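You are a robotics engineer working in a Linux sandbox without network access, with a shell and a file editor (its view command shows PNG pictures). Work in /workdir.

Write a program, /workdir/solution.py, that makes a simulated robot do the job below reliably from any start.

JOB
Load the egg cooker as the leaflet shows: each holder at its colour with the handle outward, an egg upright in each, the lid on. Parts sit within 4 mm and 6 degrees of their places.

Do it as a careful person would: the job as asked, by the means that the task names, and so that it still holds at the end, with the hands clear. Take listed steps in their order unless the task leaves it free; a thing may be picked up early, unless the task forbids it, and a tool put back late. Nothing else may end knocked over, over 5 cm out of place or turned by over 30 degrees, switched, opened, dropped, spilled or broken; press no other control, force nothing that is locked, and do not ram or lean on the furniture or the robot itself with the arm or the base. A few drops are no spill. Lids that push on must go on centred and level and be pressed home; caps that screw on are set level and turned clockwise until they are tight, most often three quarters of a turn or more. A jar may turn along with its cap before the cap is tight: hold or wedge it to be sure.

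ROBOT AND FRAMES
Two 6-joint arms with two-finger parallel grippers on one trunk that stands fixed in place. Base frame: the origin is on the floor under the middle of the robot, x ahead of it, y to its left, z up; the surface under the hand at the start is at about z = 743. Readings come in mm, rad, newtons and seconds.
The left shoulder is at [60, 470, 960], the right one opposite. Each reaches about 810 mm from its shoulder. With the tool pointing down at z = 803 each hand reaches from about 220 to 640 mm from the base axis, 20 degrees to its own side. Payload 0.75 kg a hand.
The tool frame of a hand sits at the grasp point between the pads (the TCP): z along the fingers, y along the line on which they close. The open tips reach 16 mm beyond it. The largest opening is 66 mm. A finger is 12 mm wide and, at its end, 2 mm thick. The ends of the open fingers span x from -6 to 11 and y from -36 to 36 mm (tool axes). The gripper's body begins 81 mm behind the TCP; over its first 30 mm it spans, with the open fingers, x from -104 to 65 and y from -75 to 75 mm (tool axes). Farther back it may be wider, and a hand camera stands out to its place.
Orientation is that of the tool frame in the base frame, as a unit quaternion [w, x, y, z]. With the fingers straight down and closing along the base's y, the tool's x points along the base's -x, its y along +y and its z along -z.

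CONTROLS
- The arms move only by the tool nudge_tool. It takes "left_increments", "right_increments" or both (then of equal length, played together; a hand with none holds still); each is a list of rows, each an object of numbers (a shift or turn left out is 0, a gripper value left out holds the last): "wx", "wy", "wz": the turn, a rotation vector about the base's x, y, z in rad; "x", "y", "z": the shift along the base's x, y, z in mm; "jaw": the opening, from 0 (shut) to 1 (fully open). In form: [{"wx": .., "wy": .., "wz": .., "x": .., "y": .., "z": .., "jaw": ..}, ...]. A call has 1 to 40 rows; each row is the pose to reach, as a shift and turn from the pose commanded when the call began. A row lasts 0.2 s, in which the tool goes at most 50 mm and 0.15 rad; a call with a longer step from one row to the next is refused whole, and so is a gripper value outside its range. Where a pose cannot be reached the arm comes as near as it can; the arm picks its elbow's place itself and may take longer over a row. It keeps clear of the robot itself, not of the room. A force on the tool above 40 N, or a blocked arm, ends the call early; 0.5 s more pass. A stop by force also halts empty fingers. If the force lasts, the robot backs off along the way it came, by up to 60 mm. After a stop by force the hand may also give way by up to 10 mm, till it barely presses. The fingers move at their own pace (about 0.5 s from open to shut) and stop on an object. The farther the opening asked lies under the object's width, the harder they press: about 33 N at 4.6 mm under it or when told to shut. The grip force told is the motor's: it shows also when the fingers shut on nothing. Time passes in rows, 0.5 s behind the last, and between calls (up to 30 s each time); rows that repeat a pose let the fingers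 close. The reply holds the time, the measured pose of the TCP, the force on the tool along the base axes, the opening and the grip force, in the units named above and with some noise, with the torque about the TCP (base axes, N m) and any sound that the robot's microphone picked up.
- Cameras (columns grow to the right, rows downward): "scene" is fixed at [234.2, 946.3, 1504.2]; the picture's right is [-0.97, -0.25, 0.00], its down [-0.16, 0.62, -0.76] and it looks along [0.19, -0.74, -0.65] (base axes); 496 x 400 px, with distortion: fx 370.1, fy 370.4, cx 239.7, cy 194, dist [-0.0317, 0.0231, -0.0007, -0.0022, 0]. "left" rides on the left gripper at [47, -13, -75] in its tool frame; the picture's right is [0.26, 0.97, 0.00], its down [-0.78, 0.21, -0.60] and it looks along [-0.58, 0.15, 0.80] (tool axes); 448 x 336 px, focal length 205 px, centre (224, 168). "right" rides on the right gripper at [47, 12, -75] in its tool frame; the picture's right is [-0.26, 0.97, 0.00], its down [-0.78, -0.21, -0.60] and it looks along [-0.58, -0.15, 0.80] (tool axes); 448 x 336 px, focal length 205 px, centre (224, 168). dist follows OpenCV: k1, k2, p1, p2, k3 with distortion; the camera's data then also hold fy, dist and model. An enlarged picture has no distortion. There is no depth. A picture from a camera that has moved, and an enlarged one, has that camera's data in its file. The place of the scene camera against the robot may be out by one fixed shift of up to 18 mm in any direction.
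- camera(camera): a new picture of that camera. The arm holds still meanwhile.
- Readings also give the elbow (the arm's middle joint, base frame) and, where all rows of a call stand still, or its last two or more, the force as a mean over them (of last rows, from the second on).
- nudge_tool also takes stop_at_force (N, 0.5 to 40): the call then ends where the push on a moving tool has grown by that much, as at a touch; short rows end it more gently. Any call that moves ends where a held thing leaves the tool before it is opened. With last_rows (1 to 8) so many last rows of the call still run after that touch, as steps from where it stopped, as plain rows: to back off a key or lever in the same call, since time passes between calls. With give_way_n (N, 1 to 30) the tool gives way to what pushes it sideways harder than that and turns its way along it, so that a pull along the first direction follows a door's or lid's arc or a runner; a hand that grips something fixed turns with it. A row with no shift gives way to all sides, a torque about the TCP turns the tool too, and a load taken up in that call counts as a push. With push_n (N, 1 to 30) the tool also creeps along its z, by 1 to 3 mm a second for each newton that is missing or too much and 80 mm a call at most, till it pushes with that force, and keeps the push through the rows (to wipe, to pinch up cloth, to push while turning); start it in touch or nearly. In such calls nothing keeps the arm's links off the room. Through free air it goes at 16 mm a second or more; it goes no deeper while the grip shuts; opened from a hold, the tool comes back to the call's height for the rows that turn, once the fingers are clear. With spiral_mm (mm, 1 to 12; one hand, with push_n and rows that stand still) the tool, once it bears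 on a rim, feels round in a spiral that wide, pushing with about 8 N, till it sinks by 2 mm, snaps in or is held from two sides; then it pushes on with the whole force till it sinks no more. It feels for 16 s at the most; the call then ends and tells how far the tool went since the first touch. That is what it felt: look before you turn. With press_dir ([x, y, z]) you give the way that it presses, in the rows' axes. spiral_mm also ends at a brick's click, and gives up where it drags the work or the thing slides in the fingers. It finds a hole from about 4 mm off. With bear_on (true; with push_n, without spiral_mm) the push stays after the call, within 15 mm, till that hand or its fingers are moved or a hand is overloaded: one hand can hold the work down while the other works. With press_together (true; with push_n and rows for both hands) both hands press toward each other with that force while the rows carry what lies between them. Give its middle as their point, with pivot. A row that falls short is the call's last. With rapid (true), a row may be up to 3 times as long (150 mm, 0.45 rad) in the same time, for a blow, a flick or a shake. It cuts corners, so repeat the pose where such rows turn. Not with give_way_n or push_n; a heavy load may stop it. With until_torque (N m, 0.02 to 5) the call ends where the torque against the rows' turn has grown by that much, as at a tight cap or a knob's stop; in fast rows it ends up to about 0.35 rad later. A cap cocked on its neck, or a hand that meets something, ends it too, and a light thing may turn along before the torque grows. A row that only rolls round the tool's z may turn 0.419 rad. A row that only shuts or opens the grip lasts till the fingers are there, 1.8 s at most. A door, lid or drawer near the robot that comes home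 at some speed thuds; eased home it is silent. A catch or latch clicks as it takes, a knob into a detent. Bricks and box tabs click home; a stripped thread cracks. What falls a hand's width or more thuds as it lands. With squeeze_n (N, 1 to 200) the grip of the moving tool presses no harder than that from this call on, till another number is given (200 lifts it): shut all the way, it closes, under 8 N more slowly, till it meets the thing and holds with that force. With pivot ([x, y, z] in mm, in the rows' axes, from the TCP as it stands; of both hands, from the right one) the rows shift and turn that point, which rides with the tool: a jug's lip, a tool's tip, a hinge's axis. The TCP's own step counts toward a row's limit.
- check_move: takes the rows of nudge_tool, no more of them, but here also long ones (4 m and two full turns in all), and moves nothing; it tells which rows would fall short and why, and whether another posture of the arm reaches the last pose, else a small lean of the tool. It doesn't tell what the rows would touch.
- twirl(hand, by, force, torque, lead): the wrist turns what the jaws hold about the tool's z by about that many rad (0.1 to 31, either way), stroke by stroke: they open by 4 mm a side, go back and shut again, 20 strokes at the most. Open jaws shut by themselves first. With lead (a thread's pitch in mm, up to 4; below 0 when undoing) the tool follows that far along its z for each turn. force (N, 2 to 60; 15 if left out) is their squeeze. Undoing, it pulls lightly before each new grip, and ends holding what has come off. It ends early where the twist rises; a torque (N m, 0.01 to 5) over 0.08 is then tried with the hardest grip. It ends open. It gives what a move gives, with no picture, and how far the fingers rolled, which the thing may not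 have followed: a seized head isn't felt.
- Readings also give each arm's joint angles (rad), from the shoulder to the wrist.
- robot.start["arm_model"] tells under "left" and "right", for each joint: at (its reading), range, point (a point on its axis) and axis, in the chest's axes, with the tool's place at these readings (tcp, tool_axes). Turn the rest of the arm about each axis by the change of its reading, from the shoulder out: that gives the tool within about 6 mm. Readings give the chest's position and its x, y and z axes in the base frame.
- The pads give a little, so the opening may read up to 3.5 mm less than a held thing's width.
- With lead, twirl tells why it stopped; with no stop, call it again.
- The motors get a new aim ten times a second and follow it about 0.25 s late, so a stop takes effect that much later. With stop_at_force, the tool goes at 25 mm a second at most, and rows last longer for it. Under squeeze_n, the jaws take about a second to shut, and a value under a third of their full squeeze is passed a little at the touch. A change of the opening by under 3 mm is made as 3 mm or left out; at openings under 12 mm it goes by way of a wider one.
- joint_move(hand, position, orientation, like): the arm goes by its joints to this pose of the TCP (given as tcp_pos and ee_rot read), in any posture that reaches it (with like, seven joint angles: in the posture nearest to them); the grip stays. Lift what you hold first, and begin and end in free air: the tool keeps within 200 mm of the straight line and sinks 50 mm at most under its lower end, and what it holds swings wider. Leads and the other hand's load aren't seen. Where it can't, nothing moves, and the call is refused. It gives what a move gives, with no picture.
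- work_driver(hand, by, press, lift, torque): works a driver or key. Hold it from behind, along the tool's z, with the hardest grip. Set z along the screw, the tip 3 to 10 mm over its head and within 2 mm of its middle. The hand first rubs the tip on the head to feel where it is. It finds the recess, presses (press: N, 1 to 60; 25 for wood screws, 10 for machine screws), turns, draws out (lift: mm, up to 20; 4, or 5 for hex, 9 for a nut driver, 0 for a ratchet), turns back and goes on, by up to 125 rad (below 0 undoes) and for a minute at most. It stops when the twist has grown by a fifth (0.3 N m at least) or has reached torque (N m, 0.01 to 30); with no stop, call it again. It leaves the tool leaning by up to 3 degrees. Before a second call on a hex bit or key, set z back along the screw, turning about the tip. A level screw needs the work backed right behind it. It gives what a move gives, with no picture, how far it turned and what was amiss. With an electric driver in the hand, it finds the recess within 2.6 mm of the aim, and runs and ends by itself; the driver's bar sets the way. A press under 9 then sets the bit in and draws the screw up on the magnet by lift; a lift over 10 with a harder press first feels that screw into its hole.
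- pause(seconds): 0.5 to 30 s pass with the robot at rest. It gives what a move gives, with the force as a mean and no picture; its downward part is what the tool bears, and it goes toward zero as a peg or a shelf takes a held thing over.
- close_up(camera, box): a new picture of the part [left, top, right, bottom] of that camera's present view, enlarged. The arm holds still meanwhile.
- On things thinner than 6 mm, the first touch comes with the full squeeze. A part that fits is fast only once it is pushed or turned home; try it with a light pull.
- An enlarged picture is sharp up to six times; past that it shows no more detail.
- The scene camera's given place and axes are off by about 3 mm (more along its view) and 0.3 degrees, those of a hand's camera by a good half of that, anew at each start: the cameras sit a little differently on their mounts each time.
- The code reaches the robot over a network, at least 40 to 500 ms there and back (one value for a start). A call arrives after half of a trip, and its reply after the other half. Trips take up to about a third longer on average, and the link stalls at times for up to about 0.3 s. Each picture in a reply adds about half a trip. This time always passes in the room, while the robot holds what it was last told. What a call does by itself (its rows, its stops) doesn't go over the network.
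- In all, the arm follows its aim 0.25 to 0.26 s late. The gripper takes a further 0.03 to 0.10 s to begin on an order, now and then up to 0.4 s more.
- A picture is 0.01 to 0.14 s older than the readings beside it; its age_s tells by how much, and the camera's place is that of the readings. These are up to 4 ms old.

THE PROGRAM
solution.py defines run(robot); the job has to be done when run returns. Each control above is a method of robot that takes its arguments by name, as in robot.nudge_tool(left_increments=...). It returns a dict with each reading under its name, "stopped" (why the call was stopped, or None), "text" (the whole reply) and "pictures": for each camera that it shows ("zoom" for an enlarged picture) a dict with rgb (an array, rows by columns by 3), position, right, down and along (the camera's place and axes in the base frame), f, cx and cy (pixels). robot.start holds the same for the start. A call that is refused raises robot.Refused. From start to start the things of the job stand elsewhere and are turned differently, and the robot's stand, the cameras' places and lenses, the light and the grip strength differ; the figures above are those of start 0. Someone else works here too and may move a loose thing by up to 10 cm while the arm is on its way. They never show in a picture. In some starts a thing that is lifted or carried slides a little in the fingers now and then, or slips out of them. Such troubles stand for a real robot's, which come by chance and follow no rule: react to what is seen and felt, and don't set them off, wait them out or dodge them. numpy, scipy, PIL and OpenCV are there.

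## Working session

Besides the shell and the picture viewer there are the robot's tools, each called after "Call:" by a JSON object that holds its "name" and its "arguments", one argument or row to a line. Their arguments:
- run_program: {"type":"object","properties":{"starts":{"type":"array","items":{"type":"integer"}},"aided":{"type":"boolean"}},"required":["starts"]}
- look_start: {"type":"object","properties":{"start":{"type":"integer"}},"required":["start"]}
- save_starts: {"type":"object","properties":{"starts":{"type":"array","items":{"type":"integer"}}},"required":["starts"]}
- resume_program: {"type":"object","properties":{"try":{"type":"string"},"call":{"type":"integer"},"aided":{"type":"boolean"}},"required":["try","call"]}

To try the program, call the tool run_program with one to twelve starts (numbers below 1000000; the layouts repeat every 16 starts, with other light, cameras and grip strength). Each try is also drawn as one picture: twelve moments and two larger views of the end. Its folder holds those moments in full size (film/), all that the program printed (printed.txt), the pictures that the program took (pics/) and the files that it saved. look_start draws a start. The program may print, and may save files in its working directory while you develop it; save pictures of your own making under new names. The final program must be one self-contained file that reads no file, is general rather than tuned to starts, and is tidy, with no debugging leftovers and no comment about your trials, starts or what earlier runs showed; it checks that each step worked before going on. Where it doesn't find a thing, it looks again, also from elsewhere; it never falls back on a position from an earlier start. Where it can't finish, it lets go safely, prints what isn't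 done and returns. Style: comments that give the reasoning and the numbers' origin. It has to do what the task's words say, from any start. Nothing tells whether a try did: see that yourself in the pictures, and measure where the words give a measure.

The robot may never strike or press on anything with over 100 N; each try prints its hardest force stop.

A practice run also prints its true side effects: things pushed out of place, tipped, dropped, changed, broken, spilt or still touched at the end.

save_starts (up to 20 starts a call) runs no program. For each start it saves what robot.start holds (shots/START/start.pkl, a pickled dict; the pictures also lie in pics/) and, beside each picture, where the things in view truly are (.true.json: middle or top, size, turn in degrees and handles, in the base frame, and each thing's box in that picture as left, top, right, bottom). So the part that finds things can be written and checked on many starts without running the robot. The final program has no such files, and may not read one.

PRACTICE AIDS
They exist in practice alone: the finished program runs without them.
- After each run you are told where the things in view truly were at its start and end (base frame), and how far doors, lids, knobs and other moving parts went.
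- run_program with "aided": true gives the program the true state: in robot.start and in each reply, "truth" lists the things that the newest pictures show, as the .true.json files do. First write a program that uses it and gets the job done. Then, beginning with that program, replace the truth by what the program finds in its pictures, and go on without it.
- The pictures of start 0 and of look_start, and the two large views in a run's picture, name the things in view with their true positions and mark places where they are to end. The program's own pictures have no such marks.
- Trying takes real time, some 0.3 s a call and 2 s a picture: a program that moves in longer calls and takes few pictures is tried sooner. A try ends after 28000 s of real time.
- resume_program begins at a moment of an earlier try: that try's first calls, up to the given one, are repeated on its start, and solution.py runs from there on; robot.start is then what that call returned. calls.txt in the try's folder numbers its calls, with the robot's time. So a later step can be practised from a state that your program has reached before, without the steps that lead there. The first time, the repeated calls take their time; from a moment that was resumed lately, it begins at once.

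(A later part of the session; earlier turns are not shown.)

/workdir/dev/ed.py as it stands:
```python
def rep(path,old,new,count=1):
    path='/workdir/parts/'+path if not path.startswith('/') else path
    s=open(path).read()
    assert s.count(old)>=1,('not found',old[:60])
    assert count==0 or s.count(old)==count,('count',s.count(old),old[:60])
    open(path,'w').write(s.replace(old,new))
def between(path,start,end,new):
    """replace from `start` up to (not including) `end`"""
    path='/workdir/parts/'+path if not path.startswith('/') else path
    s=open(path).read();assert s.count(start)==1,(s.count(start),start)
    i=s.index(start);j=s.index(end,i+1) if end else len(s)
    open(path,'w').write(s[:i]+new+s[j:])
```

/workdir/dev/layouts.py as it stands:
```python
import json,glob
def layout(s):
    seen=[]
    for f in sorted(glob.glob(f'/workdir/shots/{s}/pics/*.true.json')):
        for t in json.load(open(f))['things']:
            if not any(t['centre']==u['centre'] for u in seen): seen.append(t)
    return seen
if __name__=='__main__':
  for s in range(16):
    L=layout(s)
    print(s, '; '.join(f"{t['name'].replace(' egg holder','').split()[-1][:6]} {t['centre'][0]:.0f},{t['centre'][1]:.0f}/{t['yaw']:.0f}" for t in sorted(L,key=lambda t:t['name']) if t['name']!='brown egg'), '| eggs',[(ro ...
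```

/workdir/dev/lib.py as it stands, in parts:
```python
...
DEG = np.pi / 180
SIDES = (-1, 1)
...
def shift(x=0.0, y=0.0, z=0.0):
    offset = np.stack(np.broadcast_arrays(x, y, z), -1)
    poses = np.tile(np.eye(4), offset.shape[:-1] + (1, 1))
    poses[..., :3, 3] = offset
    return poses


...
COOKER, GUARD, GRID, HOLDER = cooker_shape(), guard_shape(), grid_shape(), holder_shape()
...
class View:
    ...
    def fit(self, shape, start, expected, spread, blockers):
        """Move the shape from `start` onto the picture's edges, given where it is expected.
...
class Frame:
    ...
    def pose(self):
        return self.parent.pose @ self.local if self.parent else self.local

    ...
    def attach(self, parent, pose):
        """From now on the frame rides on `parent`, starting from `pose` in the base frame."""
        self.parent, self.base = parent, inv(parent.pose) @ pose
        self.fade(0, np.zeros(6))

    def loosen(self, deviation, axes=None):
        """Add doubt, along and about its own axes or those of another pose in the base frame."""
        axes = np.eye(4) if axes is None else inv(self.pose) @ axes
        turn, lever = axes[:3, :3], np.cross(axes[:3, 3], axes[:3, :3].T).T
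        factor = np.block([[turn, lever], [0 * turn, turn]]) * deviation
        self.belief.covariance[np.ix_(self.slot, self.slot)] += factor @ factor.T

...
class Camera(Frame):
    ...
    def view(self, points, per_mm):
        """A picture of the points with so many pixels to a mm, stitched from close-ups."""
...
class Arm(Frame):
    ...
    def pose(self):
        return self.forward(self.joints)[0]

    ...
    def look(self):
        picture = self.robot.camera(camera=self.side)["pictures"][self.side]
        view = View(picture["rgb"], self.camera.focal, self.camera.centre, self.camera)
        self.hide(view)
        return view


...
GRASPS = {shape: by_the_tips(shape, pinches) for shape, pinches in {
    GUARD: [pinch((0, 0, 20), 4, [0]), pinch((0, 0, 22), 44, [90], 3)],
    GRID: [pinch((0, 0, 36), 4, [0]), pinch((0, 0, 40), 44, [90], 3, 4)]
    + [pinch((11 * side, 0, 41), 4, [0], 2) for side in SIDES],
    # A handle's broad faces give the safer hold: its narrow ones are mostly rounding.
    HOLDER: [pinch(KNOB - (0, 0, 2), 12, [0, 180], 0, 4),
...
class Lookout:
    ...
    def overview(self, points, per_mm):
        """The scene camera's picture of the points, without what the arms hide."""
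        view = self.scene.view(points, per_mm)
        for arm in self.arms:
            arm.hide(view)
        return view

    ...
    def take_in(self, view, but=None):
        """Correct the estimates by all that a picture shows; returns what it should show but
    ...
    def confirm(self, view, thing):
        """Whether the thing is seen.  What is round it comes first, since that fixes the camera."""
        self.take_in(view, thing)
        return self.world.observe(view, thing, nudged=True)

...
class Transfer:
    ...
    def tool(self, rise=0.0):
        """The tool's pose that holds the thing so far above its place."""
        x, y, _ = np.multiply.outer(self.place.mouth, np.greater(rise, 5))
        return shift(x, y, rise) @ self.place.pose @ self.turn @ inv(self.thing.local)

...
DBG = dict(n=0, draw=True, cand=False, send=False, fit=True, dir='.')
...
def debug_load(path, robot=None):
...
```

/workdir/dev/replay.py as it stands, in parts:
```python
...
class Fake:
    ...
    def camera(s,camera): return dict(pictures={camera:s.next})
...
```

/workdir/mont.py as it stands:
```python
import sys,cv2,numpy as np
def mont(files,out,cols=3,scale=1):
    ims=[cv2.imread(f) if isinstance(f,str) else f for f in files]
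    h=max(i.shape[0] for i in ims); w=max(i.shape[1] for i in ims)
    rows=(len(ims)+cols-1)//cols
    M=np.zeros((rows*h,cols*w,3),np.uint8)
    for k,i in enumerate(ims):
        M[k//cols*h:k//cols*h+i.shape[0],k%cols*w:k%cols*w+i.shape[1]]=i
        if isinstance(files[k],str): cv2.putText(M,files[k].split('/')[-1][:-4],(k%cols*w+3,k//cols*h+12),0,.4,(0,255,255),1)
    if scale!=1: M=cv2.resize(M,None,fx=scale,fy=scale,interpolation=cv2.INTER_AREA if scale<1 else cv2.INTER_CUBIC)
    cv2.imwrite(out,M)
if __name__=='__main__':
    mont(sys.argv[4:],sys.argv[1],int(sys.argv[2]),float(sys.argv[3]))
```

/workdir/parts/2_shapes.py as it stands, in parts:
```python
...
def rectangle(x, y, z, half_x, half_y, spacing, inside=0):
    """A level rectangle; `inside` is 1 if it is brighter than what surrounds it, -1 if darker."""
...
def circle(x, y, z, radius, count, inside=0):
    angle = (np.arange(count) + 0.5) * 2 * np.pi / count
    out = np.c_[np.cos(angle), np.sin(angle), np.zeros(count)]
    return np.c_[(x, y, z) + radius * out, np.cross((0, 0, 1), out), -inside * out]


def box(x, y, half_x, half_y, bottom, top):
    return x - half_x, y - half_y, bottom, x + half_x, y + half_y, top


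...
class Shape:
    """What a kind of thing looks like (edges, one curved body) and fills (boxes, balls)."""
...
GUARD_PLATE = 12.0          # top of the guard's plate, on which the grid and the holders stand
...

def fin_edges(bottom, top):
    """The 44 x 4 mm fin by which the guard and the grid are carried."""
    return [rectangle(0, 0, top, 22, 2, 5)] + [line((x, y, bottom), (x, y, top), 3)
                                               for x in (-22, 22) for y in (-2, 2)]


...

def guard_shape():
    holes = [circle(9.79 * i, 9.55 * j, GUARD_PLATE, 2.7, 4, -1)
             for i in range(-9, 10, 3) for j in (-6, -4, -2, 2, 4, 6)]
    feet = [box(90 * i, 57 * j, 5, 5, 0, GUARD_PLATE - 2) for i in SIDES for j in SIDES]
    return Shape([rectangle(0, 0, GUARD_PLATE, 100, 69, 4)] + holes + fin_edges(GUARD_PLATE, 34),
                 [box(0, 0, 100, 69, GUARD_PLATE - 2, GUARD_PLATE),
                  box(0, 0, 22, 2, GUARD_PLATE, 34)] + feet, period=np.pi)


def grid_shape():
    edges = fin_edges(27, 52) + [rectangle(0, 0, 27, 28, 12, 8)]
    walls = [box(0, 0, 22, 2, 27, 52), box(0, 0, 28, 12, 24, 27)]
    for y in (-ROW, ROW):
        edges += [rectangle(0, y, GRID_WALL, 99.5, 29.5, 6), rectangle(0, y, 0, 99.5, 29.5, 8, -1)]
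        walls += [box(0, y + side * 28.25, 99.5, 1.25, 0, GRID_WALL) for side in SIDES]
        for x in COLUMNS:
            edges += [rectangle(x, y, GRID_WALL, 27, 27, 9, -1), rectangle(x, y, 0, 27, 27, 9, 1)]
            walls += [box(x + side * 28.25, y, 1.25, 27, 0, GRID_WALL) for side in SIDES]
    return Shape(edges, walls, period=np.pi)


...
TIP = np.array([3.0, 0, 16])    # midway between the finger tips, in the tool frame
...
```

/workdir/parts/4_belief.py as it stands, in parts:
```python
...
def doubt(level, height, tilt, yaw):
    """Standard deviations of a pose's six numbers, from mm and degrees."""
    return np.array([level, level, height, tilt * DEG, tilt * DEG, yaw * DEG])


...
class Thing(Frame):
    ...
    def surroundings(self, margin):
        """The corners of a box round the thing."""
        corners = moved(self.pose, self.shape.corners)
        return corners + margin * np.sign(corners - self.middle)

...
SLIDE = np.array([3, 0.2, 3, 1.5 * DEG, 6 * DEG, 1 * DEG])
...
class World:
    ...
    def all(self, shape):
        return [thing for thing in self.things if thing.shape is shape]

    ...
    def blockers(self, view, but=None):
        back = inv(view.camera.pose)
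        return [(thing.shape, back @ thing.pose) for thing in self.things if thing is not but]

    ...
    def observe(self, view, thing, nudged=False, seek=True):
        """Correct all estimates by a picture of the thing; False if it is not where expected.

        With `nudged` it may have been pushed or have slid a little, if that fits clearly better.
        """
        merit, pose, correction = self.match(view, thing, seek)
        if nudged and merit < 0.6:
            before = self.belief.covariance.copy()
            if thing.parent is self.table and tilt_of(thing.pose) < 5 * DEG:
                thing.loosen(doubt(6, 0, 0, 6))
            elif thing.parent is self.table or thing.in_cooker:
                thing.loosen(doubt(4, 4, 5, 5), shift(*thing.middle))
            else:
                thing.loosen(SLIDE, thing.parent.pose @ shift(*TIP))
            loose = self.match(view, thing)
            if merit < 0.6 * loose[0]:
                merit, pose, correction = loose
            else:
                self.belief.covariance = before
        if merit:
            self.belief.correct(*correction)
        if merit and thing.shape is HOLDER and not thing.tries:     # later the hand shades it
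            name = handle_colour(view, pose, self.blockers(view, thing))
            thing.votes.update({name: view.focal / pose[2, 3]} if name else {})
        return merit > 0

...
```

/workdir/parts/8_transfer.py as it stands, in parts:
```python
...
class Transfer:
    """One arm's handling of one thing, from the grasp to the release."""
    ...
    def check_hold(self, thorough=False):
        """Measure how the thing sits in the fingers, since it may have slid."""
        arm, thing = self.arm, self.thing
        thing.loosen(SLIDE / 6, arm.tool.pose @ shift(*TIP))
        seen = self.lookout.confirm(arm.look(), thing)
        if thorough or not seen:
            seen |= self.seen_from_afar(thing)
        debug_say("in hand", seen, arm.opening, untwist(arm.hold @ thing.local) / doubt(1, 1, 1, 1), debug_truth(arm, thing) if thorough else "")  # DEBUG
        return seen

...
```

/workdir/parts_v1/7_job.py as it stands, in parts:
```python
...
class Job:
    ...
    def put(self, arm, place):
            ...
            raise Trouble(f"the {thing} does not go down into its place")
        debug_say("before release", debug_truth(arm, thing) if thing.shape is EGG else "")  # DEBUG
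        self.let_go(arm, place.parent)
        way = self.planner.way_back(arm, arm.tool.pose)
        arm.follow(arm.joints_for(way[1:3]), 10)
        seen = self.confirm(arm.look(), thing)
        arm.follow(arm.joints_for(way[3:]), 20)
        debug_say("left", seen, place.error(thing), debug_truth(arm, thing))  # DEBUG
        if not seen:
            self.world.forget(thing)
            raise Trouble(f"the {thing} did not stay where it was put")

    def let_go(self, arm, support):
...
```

View /workdir/v/a.png

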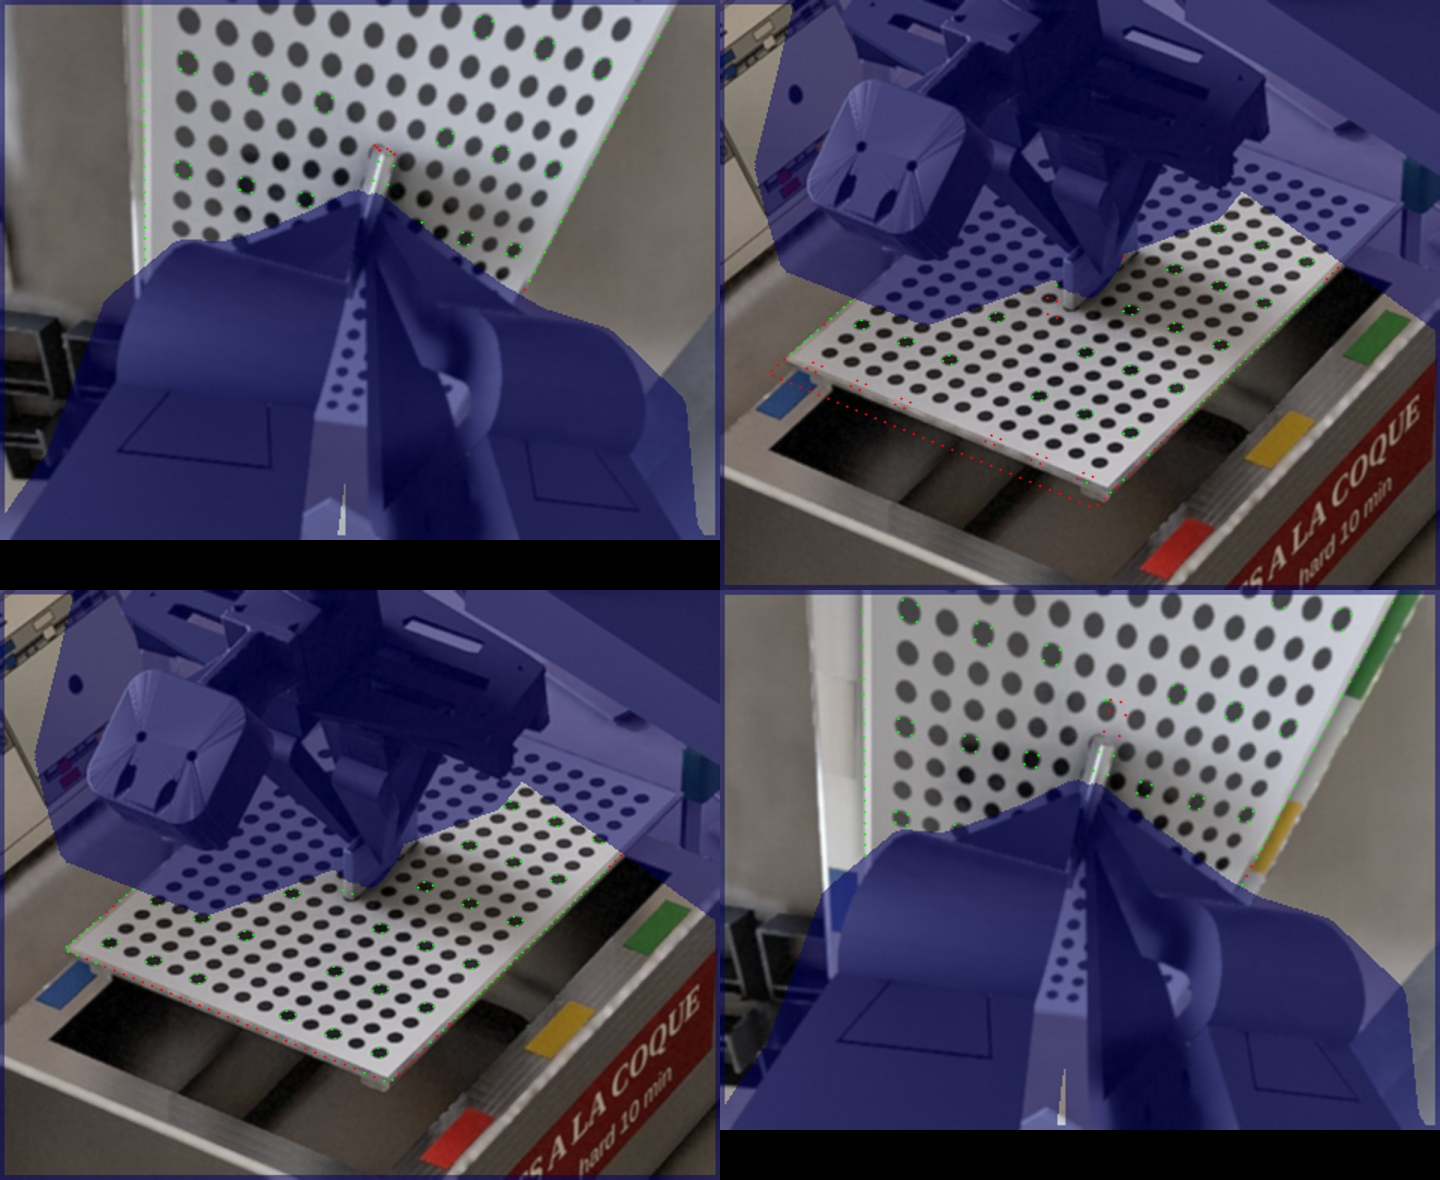

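```bash
cd /workdir; sed -n 1,44p runs/034_start500007/log.txt | cut -c1-130 | grep -v "found"; grep -h -A1 "scene element guard\|scene holder grid" runs/03[34]_*/log.txt | grep "in hand" | cut -c1-170 | awk 'NR%2==1' | head -30;  python3 - <<'E'
import cv2,numpy as np
from mont import mont
R='runs/034_start500007/'
ims=[cv2.imread(R+f'fit{k:03d}.jpg') for k in (28,)]
ims=[cv2.resize(i,None,fx=720/i.shape[1],fy=720/i.shape[1],interpolation=cv2.INTER_AREA) for i in ims]
mont(ims,'v/a.png',1,1)
E
```

```text
   fit#1 scene cooker: q=0.92 hits=386 step=[-15. -10.  16.] [0.2 0.3 0. ] s=3
   fit#2 scene leaflet: q=0.85 hits=139 step=[ 0.9  0.7 -1. ] [ 0.2 -0.4  0. ] s=3
   fit#3 scene element guard: q=0.99 hits=360 step=[ 3.3 -0.5  4. ] [-0.1 -0.2 -0. ] s=5
   fit#4 scene holder grid: q=0.78 hits=336 step=[-1.5 -1.6 -2.1] [ 0.1 -0.   0. ] s=2
   fit#5 scene lid: q=0.91 hits=180 step=[0.1 1.9 2.5] [-0.8 -0.2 -0.1] s=22
   fit#6 scene egg board: q=0.72 hits=144 step=[-1.5 -0.8 -1.1] [ 0.1 -0.  -0. ] s=1
   fit#7 scene egg: q=0.97 hits=62 step=[-1.4  3.7  2.4] [-0.  -0.  -1.1] s=0
   fit#8 scene egg: q=0.97 hits=62 step=[-2.7  4.9  3.7] [0.  0.  0.5] s=0
   fit#9 scene egg: q=0.97 hits=62 step=[-1.4  4.3  2.7] [0.  0.  0.2] s=0
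   fit#10 scene egg: q=0.91 hits=41 step=[-1.2  2.   1.2] [-0.   0.  -1.4] s=0
   fit#11 scene egg: q=0.89 hits=39 step=[-0.5  1.5  0.3] [-0.  -0.   2.3] s=0
   fit#12 scene egg: q=0.74 hits=32 step=[ 0.3 -1.  -1. ] [-0.   0.  -1.3] s=0
   fit#13 scene holder: q=0.96 hits=149 step=[ 0.1 -0.2  0.1] [ 0.1 -0.   0.1] s=0
   fit#14 scene holder: q=0.91 hits=135 step=[-0.   1.1  0.8] [-0.1  0.  -0. ] s=0
   fit#15 scene holder: q=0.85 hits=120 step=[ 0. -0.  0.] [ 0.  -0.  -0.1] s=0
   fit#16 scene holder: q=0.87 hits=116 step=[-1.6 -1.8 -1.7] [-0.  0.  0.] s=0
   fit#17 scene holder: q=0.79 hits=68 step=[ 3.   0.5 -2.4] [ 0.1 -0.  -0.4] s=1
[170] cooker [601.6 251.4 749.2] -93.33987022200625 [ 9. 10.  5. 10. 10.  9.] [3 4 5 0 1 2]
[170] search [550.   40.  769.4] ['holder']
   fit#18 left holder: q=0.90 hits=97 step=[-0.   0.2  0.7] [-0.  0.  0.] s=0
saved 0 t = 179.2
[179] plan element guard take [ 0. inf] leave [0.4 inf] -> left 0.5 goal lean/roll [12.  0.] w 4.0 tips [ 0.  0. 20.] 1
   fit#19 left element guard: q=0.96 hits=203 step=[ 0.6 -2.2  1.7] [-0.   0.1  0. ] s=8
   fit#20 left element guard: q=0.95 hits=155 step=[0.4 0.4 0.4] [0.1 0.1 0. ] s=2
   fit#21 left element guard: q=0.92 hits=142 step=[ 0.4  0.8 -0.4] [0.1 0.1 0. ] s=6
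[190] bend 186 at grasp [-0.6 -0.6  0.  -0.1 -0.1 -0.3]
[178] in hand True 3.6 [ 0.3 -0.2 -0.6 -0.2  0.2  0.2] est [557.2 123.  895.5] tilt 0.5 truth [([552.0, 129.0, 894.0], 0, 88.0)]
[370] in hand True 3.4 [ 1.9 -0.5  0.8 -0.8 -0.7 -0.2] est [333.6 300.9 905.4] tilt 0.8 truth [([327.0, 305.0, 905.0], 1, 120.0)]
[406] in hand True 3.4 [-1.6 -0.  -0.5 -0.2  0.2  0.2] est [561.3 125.5 908.8] tilt 0.8 truth [([555.0, 131.0, 909.0], 1, 88.0)]
[1326] in hand True 3.6 [-1.1 -0.  -0.6 -0.   0.1 -0.1] est [529.   87.8 895.3] tilt 0.5 truth [([526.0, 88.0, 894.0], 0, 89.0)]
[1404] in hand True 43.3 [-0.2 -1.6  1.2  0.1 -0.1  0.2] est [527.1  84.3 905.2] tilt 0.7 truth [([524.0, 85.0, 904.0], 1, -91.0)]
[199] in hand True 3.6 [ 1.7  0.1 -5.1  0.1  0.1  0. ] est [479.  121.5 880.3] tilt 0.2 truth [([483.0, 123.0, 881.0], 0, 103.0)]
[293] in hand True 3.2 [-0.7  0.   1.   0.1  0.1 -0. ] est [478.5 121.7 894.1] tilt 0.4 truth [([482.0, 123.0, 896.0], 0, 103.0)]
[297] in hand True 3.6 [ 1.6 -0.   0.3 -0.  -0.2  0. ] est [550.  142.6 895.9] tilt 0.3 truth [([552.0, 145.0, 895.0], 0, -92.0)]
[378] in hand True 43.2 [ 0.3 -0.7 -2.5 -0.2 -0.5  0.2] est [550.  143.6 905. ] tilt 0.4 truth [([551.0, 145.0, 905.0], 0, -92.0)]
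[203] in hand True 3.5 [ 0.5 -0.  -0.4 -0.1 -0.1  0.2] est [515.4 106.2 888.9] tilt 0.6 truth [([521.0, 107.0, 889.0], 1, -79.0)]
[298] in hand True 3.4 [-1.9  0.   2.5  0.2  0.2  0.2] est [513.2 105.6 898.5] tilt 0.7 truth [([518.0, 105.0, 900.0], 1, -79.0)]
[200] in hand True 3.5 [-0.5 -0.  -0.4 -0.1  0.   0.1] est [517.3 127.  896.2] tilt 0.1 truth [([518.0, 131.0, 895.0], 0, 95.0)]
[320] in hand True 3.5 [ 0.1  0.  -3.4 -0.2  0.1  0.1] est [515.8 127.6 900.8] tilt 0.7 truth [([516.0, 132.0, 900.0], 1, 95.0)]
[176] in hand True 3.5 [ 0.1 -0.1 -0.1 -0.1 -0.1  0. ] est [509.6 207.7 889.5] tilt 0.6 truth [([511.0, 205.0, 887.0], 1, 89.0)]
[271] in hand True 43.3 [-0.  -2.2  0.8 -0.8  0.1  0.3] est [512.2 208.3 899.3] tilt 0.6 truth [([513.0, 204.0, 898.0], 1, -91.0)]
[318] in hand True 3.5 [-0.9  0.1  0.6  0.1  0.4 -0. ] est [556.8 145.7 883.6] tilt 0.3 truth [([557.0, 145.0, 882.0], 0, 85.0)]
[410] in hand True 43.2 [-0.2  0.8 -0.9  0.1  0.  -0.2] est [556.4 145.3 893.6] tilt 0.4 truth [([556.0, 145.0, 893.0], 0, -95.0)]
[209] in hand True 3.7 [-1.6  0.1  0.  -0.   0.   0.1] est [545.   97.5 885.5] tilt 0.7 truth [([544.0, 93.0, 885.0], 1, 85.0)]
[293] in hand True 17.0 [ 0.2 -0.7 -0.8 -0.3  0.   0.1] est [422.3 402.9 901.1] tilt 0.1 truth [([421.0, 399.0, 901.0], 0, -150.0)]
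[459] in hand True 3.3 [ 0.2  0.   0.5 -0.1  0.2  0.1] est [547.1  96.3 900. ] tilt 0.5 truth [([546.0, 91.0, 900.0], 0, 85.0)]
[276] in hand True 3.5 [-0.7 -0.2 -0.2  0.   0.   0. ] est [519.5  67.1 889.3] tilt 0.8 truth [([515.0, 67.0, 888.0], 1, -83.0)]
[376] in hand True 3.3 [-0.  -0.  -0.1 -0.3 -0.1  0. ] est [522.2  69.1 899.4] tilt 0.5 truth [([517.0, 68.0, 899.0], 0, 98.0)]
[554] in hand True 3.6 [-1.4 -0.2 -3.2  0.   0.3 -0. ] est [528.7  87.  899. ] tilt 0.4 truth [([526.0, 86.0, 897.0], 0, 89.0)]
[632] in hand True 43.3 [-0.2 -0.5 -0.   0.1 -0.1  0. ] est [528.5  85.  904.4] tilt 0.7 truth [([525.0, 85.0, 904.0], 1, -91.0)]
[192] in hand True 3.5 [ 0.2 -0.5  0.9 -0.1  0.2  0.1] est [549.8 203.8 895.8] tilt 0.5 truth [([546.0, 208.0, 894.0], 1, 87.0)]
[200] in hand True 3.5 [-6.1  0.1  1.5  0.1 -0.1 -0.7] est [598.5 245.6 901.9] tilt 0.8 truth [([598.0, 245.0, 899.0], 1, 86.0)]
[214] in hand True 3.5 [-6.9 -0.2 -1.  -0.4 -8.1  0.2] est [599.3 248.8 869.8] tilt 2.6 truth [([598.0, 261.0, 870.0], 3, 87.0)]
[252] in hand True 3.5 [  4.9  -0.   -1.6  -0.1 -34.6   0.2] est [600.2 252.5 871.6] tilt 7.3 truth [([599.0, 264.0, 872.0], 7, 87.0)]
[277] in hand True 3.5 [ 13.7  -0.1   1.6  -0.3 -55.    0.1] est [598.5 256.1 913. ] tilt 9.9 truth [([597.0, 268.0, 914.0], 10, 86.0)]
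[290] in hand True 3.5 [ 13.7  -0.1   1.6  -0.1 -54.9  -0. ] est [597.9 259.5 918.3] tilt 11.4 truth [([597.0, 271.0, 919.0], 11, 85.0)]
```

View /workdir/v/a.png

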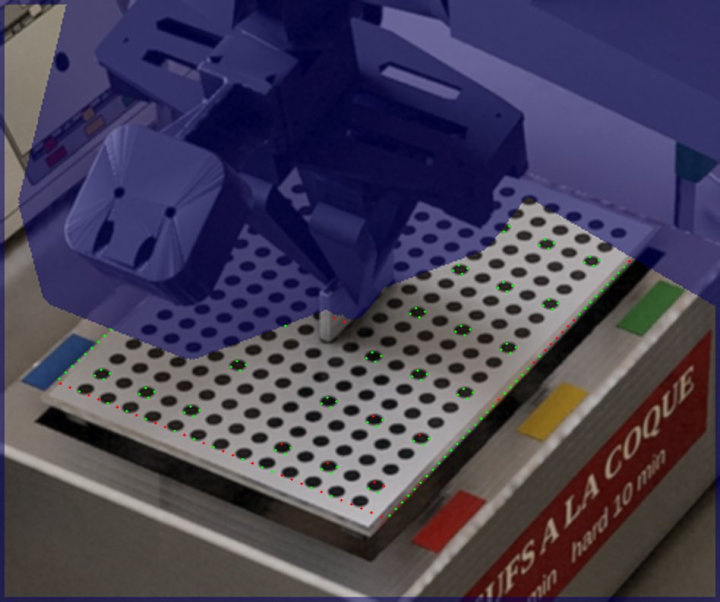

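```bash
cd /workdir/dev; export OMP_NUM_THREADS=1; ls ../runs/034_start500007/pics | grep png | sed -n 36,75p | tr '\n' ' '; cat > off19.py <<'E'
from replay import *
run='/workdir/runs/034_start500007'
robot=Fake(run);job=debug_load(run+'/job00.pkl')
for o in [job.lookout.scene]+job.arms+[a.camera for a in job.arms]: o.robot=robot
w=job.world;g=w.all(GUARD)[0]
for a in job.arms: print(a.side,a.belief.errors[a.slot]/DEG,np.sqrt(np.diag(a.belief.covariance))[a.slot]/DEG,a.belief.errors[a.stand.slot]/doubt(1,1,1,1),a.belief.errors[a.camera.slot]/doubt(1,1,1,1))
from layouts import layout
for t in layout(500007):
    d=min((x.middle-t['centre'] for x in w.things),key=norm);print(t['name'],t['centre'],d)
E
python3 off19.py
```

```text
072_left.png 079_left.png 083_left.png 086_left.png 088_left.png 090_left.png 096_left.png 098_left.png 099_zoom.png 100_zoom.png 101_zoom.png 102_zoom.png 103_left.png 105_left.png 106_zoom.png 107_zoom.png 108_zoom.png 110_zoom.png 111_left.png 116_left.png 118_left.png 119_zoom.png 120_zoom.png 121_zoom.png 122_zoom.png 123_left.png 141_left.png 143_left.png 144_zoom.png 145_zoom.png 146_zoom.png 147_zoom.png 148_left.png 159_left.png 161_left.png 162_zoom.png 163_zoom.png 164_left.png 175_left.png 181_left.png left [ 1.1  0.1  0.2 -3.9 -3.6 -3.1] [0.2 0.2 0.1 0.1 0.1 0.2] [-9.5  2.8  0.8  0.  -0.4  0. ] [-0.7 -1.1 -2.8  0.  -0.1 -0.1]
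right [-0.3 -0.3  0.2  0.9 -0.2  1.5] [0.2 0.4 0.3 0.1 0.1 0.3] [ 1.1 -2.7 -0.6 -0.2  0.1  0. ] [-1.2  0.4  2.   0.1  0.2  0.1]
element guard [433.0, 506.0, 767.0] [ 2.4 -2.5 -0.5]
holder grid [815.0, 517.0, 776.0] [ 2.3 -2.  -0.7]
red egg holder [664.0, -88.0, 807.0] [ 1.9 -2.7 -0.5]
brown egg [575.0, -168.0, 784.0] [ 2.3 -3.6  0.3]
yellow egg holder [465.0, 49.0, 807.0] [ 1.6 -2.  -0.6]
brown egg [527.0, -335.0, 778.0] [ 2.1 -2.9  0.2]
green egg holder [572.0, 75.0, 807.0] [ 1.9 -1.9 -0.5]
brown egg [640.0, -172.0, 784.0] [ 2.9 -2.9  0.3]
blue egg holder [406.0, -34.0, 807.0] [ 1.2 -2.7 -0.4]
brown egg [597.0, -324.0, 778.0] [ 1.7 -3.   0.2]
white egg holder [754.0, 103.0, 807.0] [ 3.  -2.9 -0.4]
brown egg [706.0, -175.0, 784.0] [ 3.2 -4.5  0.1]
black egg holder [553.0, -20.0, 807.0] [ 2.  -2.5 -0.7]
brown egg [785.0, -164.0, 778.0] [ 2.7 -4.   0.1]
cooker lid [577.0, 767.0, 766.0] [ 3.5 -2.1 -0.4]
```

```bash
cd /workdir/dev; export OMP_NUM_THREADS=1; cat > off19.py <<'E'
from replay import *
import lib
run='/workdir/runs/034_start500007'
robot=Fake(run);job=debug_load(run+'/job00.pkl')
for o in [job.lookout.scene]+job.arms+[a.camera for a in job.arms]: o.robot=robot
w=job.world;g=w.all(GUARD)[0]
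DBG.update(draw=True,dir='/tmp',screen=True,fit=True,all=True)
for k in (86,88,90,96,98):
    arm,v=look(job,f'{run}/pics/{k:03d}_left.png',28 if k<95 else 3.5)
    if k==96:
        hold=[h for h in GRASPS[GUARD] if abs(np.arcsin(h['pose'][2,0])/DEG-12)<1 and h['width']==4][0]['pose']
        g.attach(arm.tool,arm.tool.pose@inv(hold));g.loosen(np.r_[1, 0.3, 1, np.full(3, 1.5 * DEG)],arm.tool.pose)
    b=arm.tool.pose;job.lookout.take_in(v);print(k,arm.reading.round(2).tolist(),'tool moved',arm.tool.pose[:3,3]-b[:3,3],g.middle)
E
python3 off19.py | cut -c1-150
```

```text
   fit#1 left element guard: q=0.96 hits=203 step=[ 0.  -0.9  1.2] [0.1 0.1 0. ] s=3
86 [0.19, 0.14, 1.96, -0.16, 1.03, -1.84] tool moved [-0.4 -0.3 -0.6] [435.5 503.6 766.7]
   fit#2 left element guard: q=0.95 hits=155 step=[-0.  -0.2  0.6] [0.1 0.2 0. ] s=2
88 [0.19, 0.29, 2.04, -0.21, 0.8, -1.76] tool moved [-0.1 -0.1 -0.3] [435.6 503.6 766.8]
   fit#3 left element guard: q=0.92 hits=142 step=[ 0.4 -0.4  0.2] [0.1 0.2 0. ] s=3
90 [0.19, 0.35, 2.05, -0.24, 0.74, -1.74] tool moved [-0.1 -0.4 -0.1] [435.6 503.7 766.8]
   fit#4 left element guard: q=0.90 hits=99 step=[-0.4 -0.  -0.1] [-0.1  0.1 -0.1] s=0
   fit#5 left lid: q=0.92 hits=58 step=[-0.4  0.8  0.8] [ 0.1 -0.1  0.1] s=2
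96 [0.17, 0.13, 1.92, -0.15, 1.09, -1.86] tool moved [ 0.3  0.  -0.3] [434.8 502.8 901.1]
   fit#6 left element guard: q=0.94 hits=103 step=[-0.  0. -0.] [ 0.1 -0.1 -0. ] s=0
   fit#7 left holder grid: q=0.44 hits=55 step=[ 0.6  1.5 -1.1] [0.1 0.  0.1] s=3
98 [-0.33, 0.98, 0.47, -0.13, 1.71, -1.79] tool moved [ 0. -0.  0.] [598.7 250.8 900.1]
```

```bash
cd /workdir/dev; export OMP_NUM_THREADS=1; cat > /tmp/e.py <<'E'
import sys; sys.path.insert(0,'/workdir/dev')
from ed import *
between('2_shapes.py','def guard_shape():','def grid_shape','''def guard_shape():
    """Only a few of its holes are used, since they fit just as well a whole row further on."""
    edges = [circle(9.79 * i, 9.55 * j, GUARD_PLATE, 2.7, 4, -1)
             for i in range(-9, 10, 3) for j in ((-6, -2, 2, 6) if i % 2 else (-4, 4))]
    edges += [rectangle(0, 0, z, 100, 69, 4) for z in (GUARD_PLATE - 2, GUARD_PLATE)]
    feet = [box(90 * i, 57 * j, 5, 5, 0, GUARD_PLATE - 2) for i in SIDES for j in SIDES]
    return Shape(edges + fin_edges(GUARD_PLATE, 34, 7),
                 [box(0, 0, 100, 69, GUARD_PLATE - 2, GUARD_PLATE),
                  box(0, 0, 22, 2, GUARD_PLATE, 34)] + feet, period=np.pi)


''')
rep('2_shapes.py','def fin_edges(bottom, top):','def fin_edges(bottom, top, count):')
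rep('2_shapes.py','(x, y, top), 3)','(x, y, top), count)')
rep('2_shapes.py','fin_edges(27, 52)','fin_edges(27, 52, 3)')
rep('4_belief.py','''            else:
                thing.loosen(SLIDE, thing.parent.pose @ shift(*TIP))
''','''            elif thing.parent is view.camera.parent:
                thing.loosen(SLIDE, thing.parent.pose @ shift(*TIP))
            else:   # the hand's own camera tells how it is held, so it is the hand that is off
                thing.parent.loosen(doubt(5, 5, 1, 1))
''')
rep('8_transfer.py','''        if thorough or not seen:
''','''        if not seen:
            thing.loosen(SLIDE, arm.tool.pose @ shift(*TIP))
        if thorough or not seen:
''')
E
python3 /tmp/e.py; python3 ../build.py lib; cat >> off19.py <<'E'
def alias(v):
    out=[]
    for d in (-9.8,0,9.8):
        p=inv(v.camera.pose)@g.pose@shift(d);r=v.fit(GUARD,p,p,np.diag(doubt(1,1,.3,.3)**2),w.blockers(v,g));out.append((round(r[2],2),r[3]))
    print('alias',out)
alias(v)
robot.zooms=[f'{run}/pics/{k:03d}_zoom.png' for k in (99,100,101,102,106,107,108,110)]
T=Transfer(job.lookout,arm,g,None);arm.held=g
v=job.lookout.overview(g.surroundings(12),2);print(job.lookout.confirm(v,g),g.middle);alias(v)
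arm,v=look(job,f'{run}/pics/105_left.png',3.5);print(job.lookout.confirm(v,g),g.middle);alias(v)
v=job.lookout.overview(g.surroundings(12),2);print(job.lookout.confirm(v,g),g.middle);alias(v)
E
python3 off19.py | cut -c1-150 | tail -32
```

```text
   fit#1 left element guard: q=0.89 hits=146 step=[-0.1 -0.9  1.3] [0.1 0.1 0. ] s=3
86 [0.19, 0.14, 1.96, -0.16, 1.03, -1.84] tool moved [-0.5 -0.2 -0.6] [435.6 503.6 766.7]
   fit#2 left element guard: q=0.92 hits=122 step=[ 0.  -0.2  0.5] [0.1 0.2 0. ] s=2
88 [0.19, 0.29, 2.04, -0.21, 0.8, -1.76] tool moved [-0.1 -0.1 -0.3] [435.6 503.6 766.7]
   fit#3 left element guard: q=0.85 hits=111 step=[ 0.5 -0.4  0.2] [0.1 0.2 0. ] s=4
90 [0.19, 0.35, 2.05, -0.24, 0.74, -1.74] tool moved [-0.  -0.4 -0.1] [435.6 503.7 766.8]
   fit#4 left element guard: q=0.81 hits=72 step=[-0.4 -0.1 -0.2] [-0.1  0.2 -0. ] s=0
   fit#5 left lid: q=0.94 hits=59 step=[-0.4  0.7  0.8] [ 0.1 -0.1  0.1] s=2
96 [0.17, 0.13, 1.92, -0.15, 1.09, -1.86] tool moved [ 0.3  0.1 -0.3] [434.8 502.9 901.1]
   fit#6 left element guard: q=0.87 hits=77 step=[-0.1  0.  -0. ] [ 0.1 -0.1 -0. ] s=0
   fit#7 left holder grid: q=0.44 hits=55 step=[ 0.6  1.5 -1.1] [0.1 0.  0.1] s=3
98 [-0.33, 0.98, 0.47, -0.13, 1.71, -1.79] tool moved [-0. -0.  0.] [598.7 250.9 900.1]
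alias [(0.9, 80), (0.84, 75), (0.84, 70)]
   fit#8 scene cooker: q=0.90 hits=188 step=[-0.2 -0.2  0.8] [0.  0.2 0.1] s=3
   fit#9 scene element guard: q=0.64 hits=139 step=[-4.2  0.1  2.2] [ 0.  -0.4 -0.3] s=40
   fit#10 scene element guard: q=0.60 hits=130 step=[-7.7 -1.5 -0.7] [ 1.1 -0.1 -1.5] s=6
True [599.7 243.6 899.8]
alias [(0.46, 88), (0.6, 129), (0.32, 72)]
   fit#11 left holder grid: q=0.80 hits=80 step=[-6.3 -5.4 -3.2] [ 0.  -0.2 -0.5] s=18
   fit#12 left element guard: q=0.83 hits=74 step=[-0.   0.  -0.1] [0.  0.1 0.1] s=0
True [597.9 253.2 882.4]
alias [(0.91, 81), (0.83, 74), (0.83, 69)]
   fit#13 scene cooker: q=0.94 hits=206 step=[-0.4 -0.3  0.8] [0.1 0.1 0.1] s=2
   fit#14 scene element guard: q=0.52 hits=123 step=[ 0.7 -0.5 -1.2] [ 0.2  0.  -0.1] s=9
   fit#15 scene element guard: q=0.76 hits=182 step=[ 2.2 -1.2 -1.7] [-0.7 -0.   0.8] s=2
True [599.  255.4 880.5]
alias [(0.55, 122), (0.77, 183), (0.58, 148)]
```

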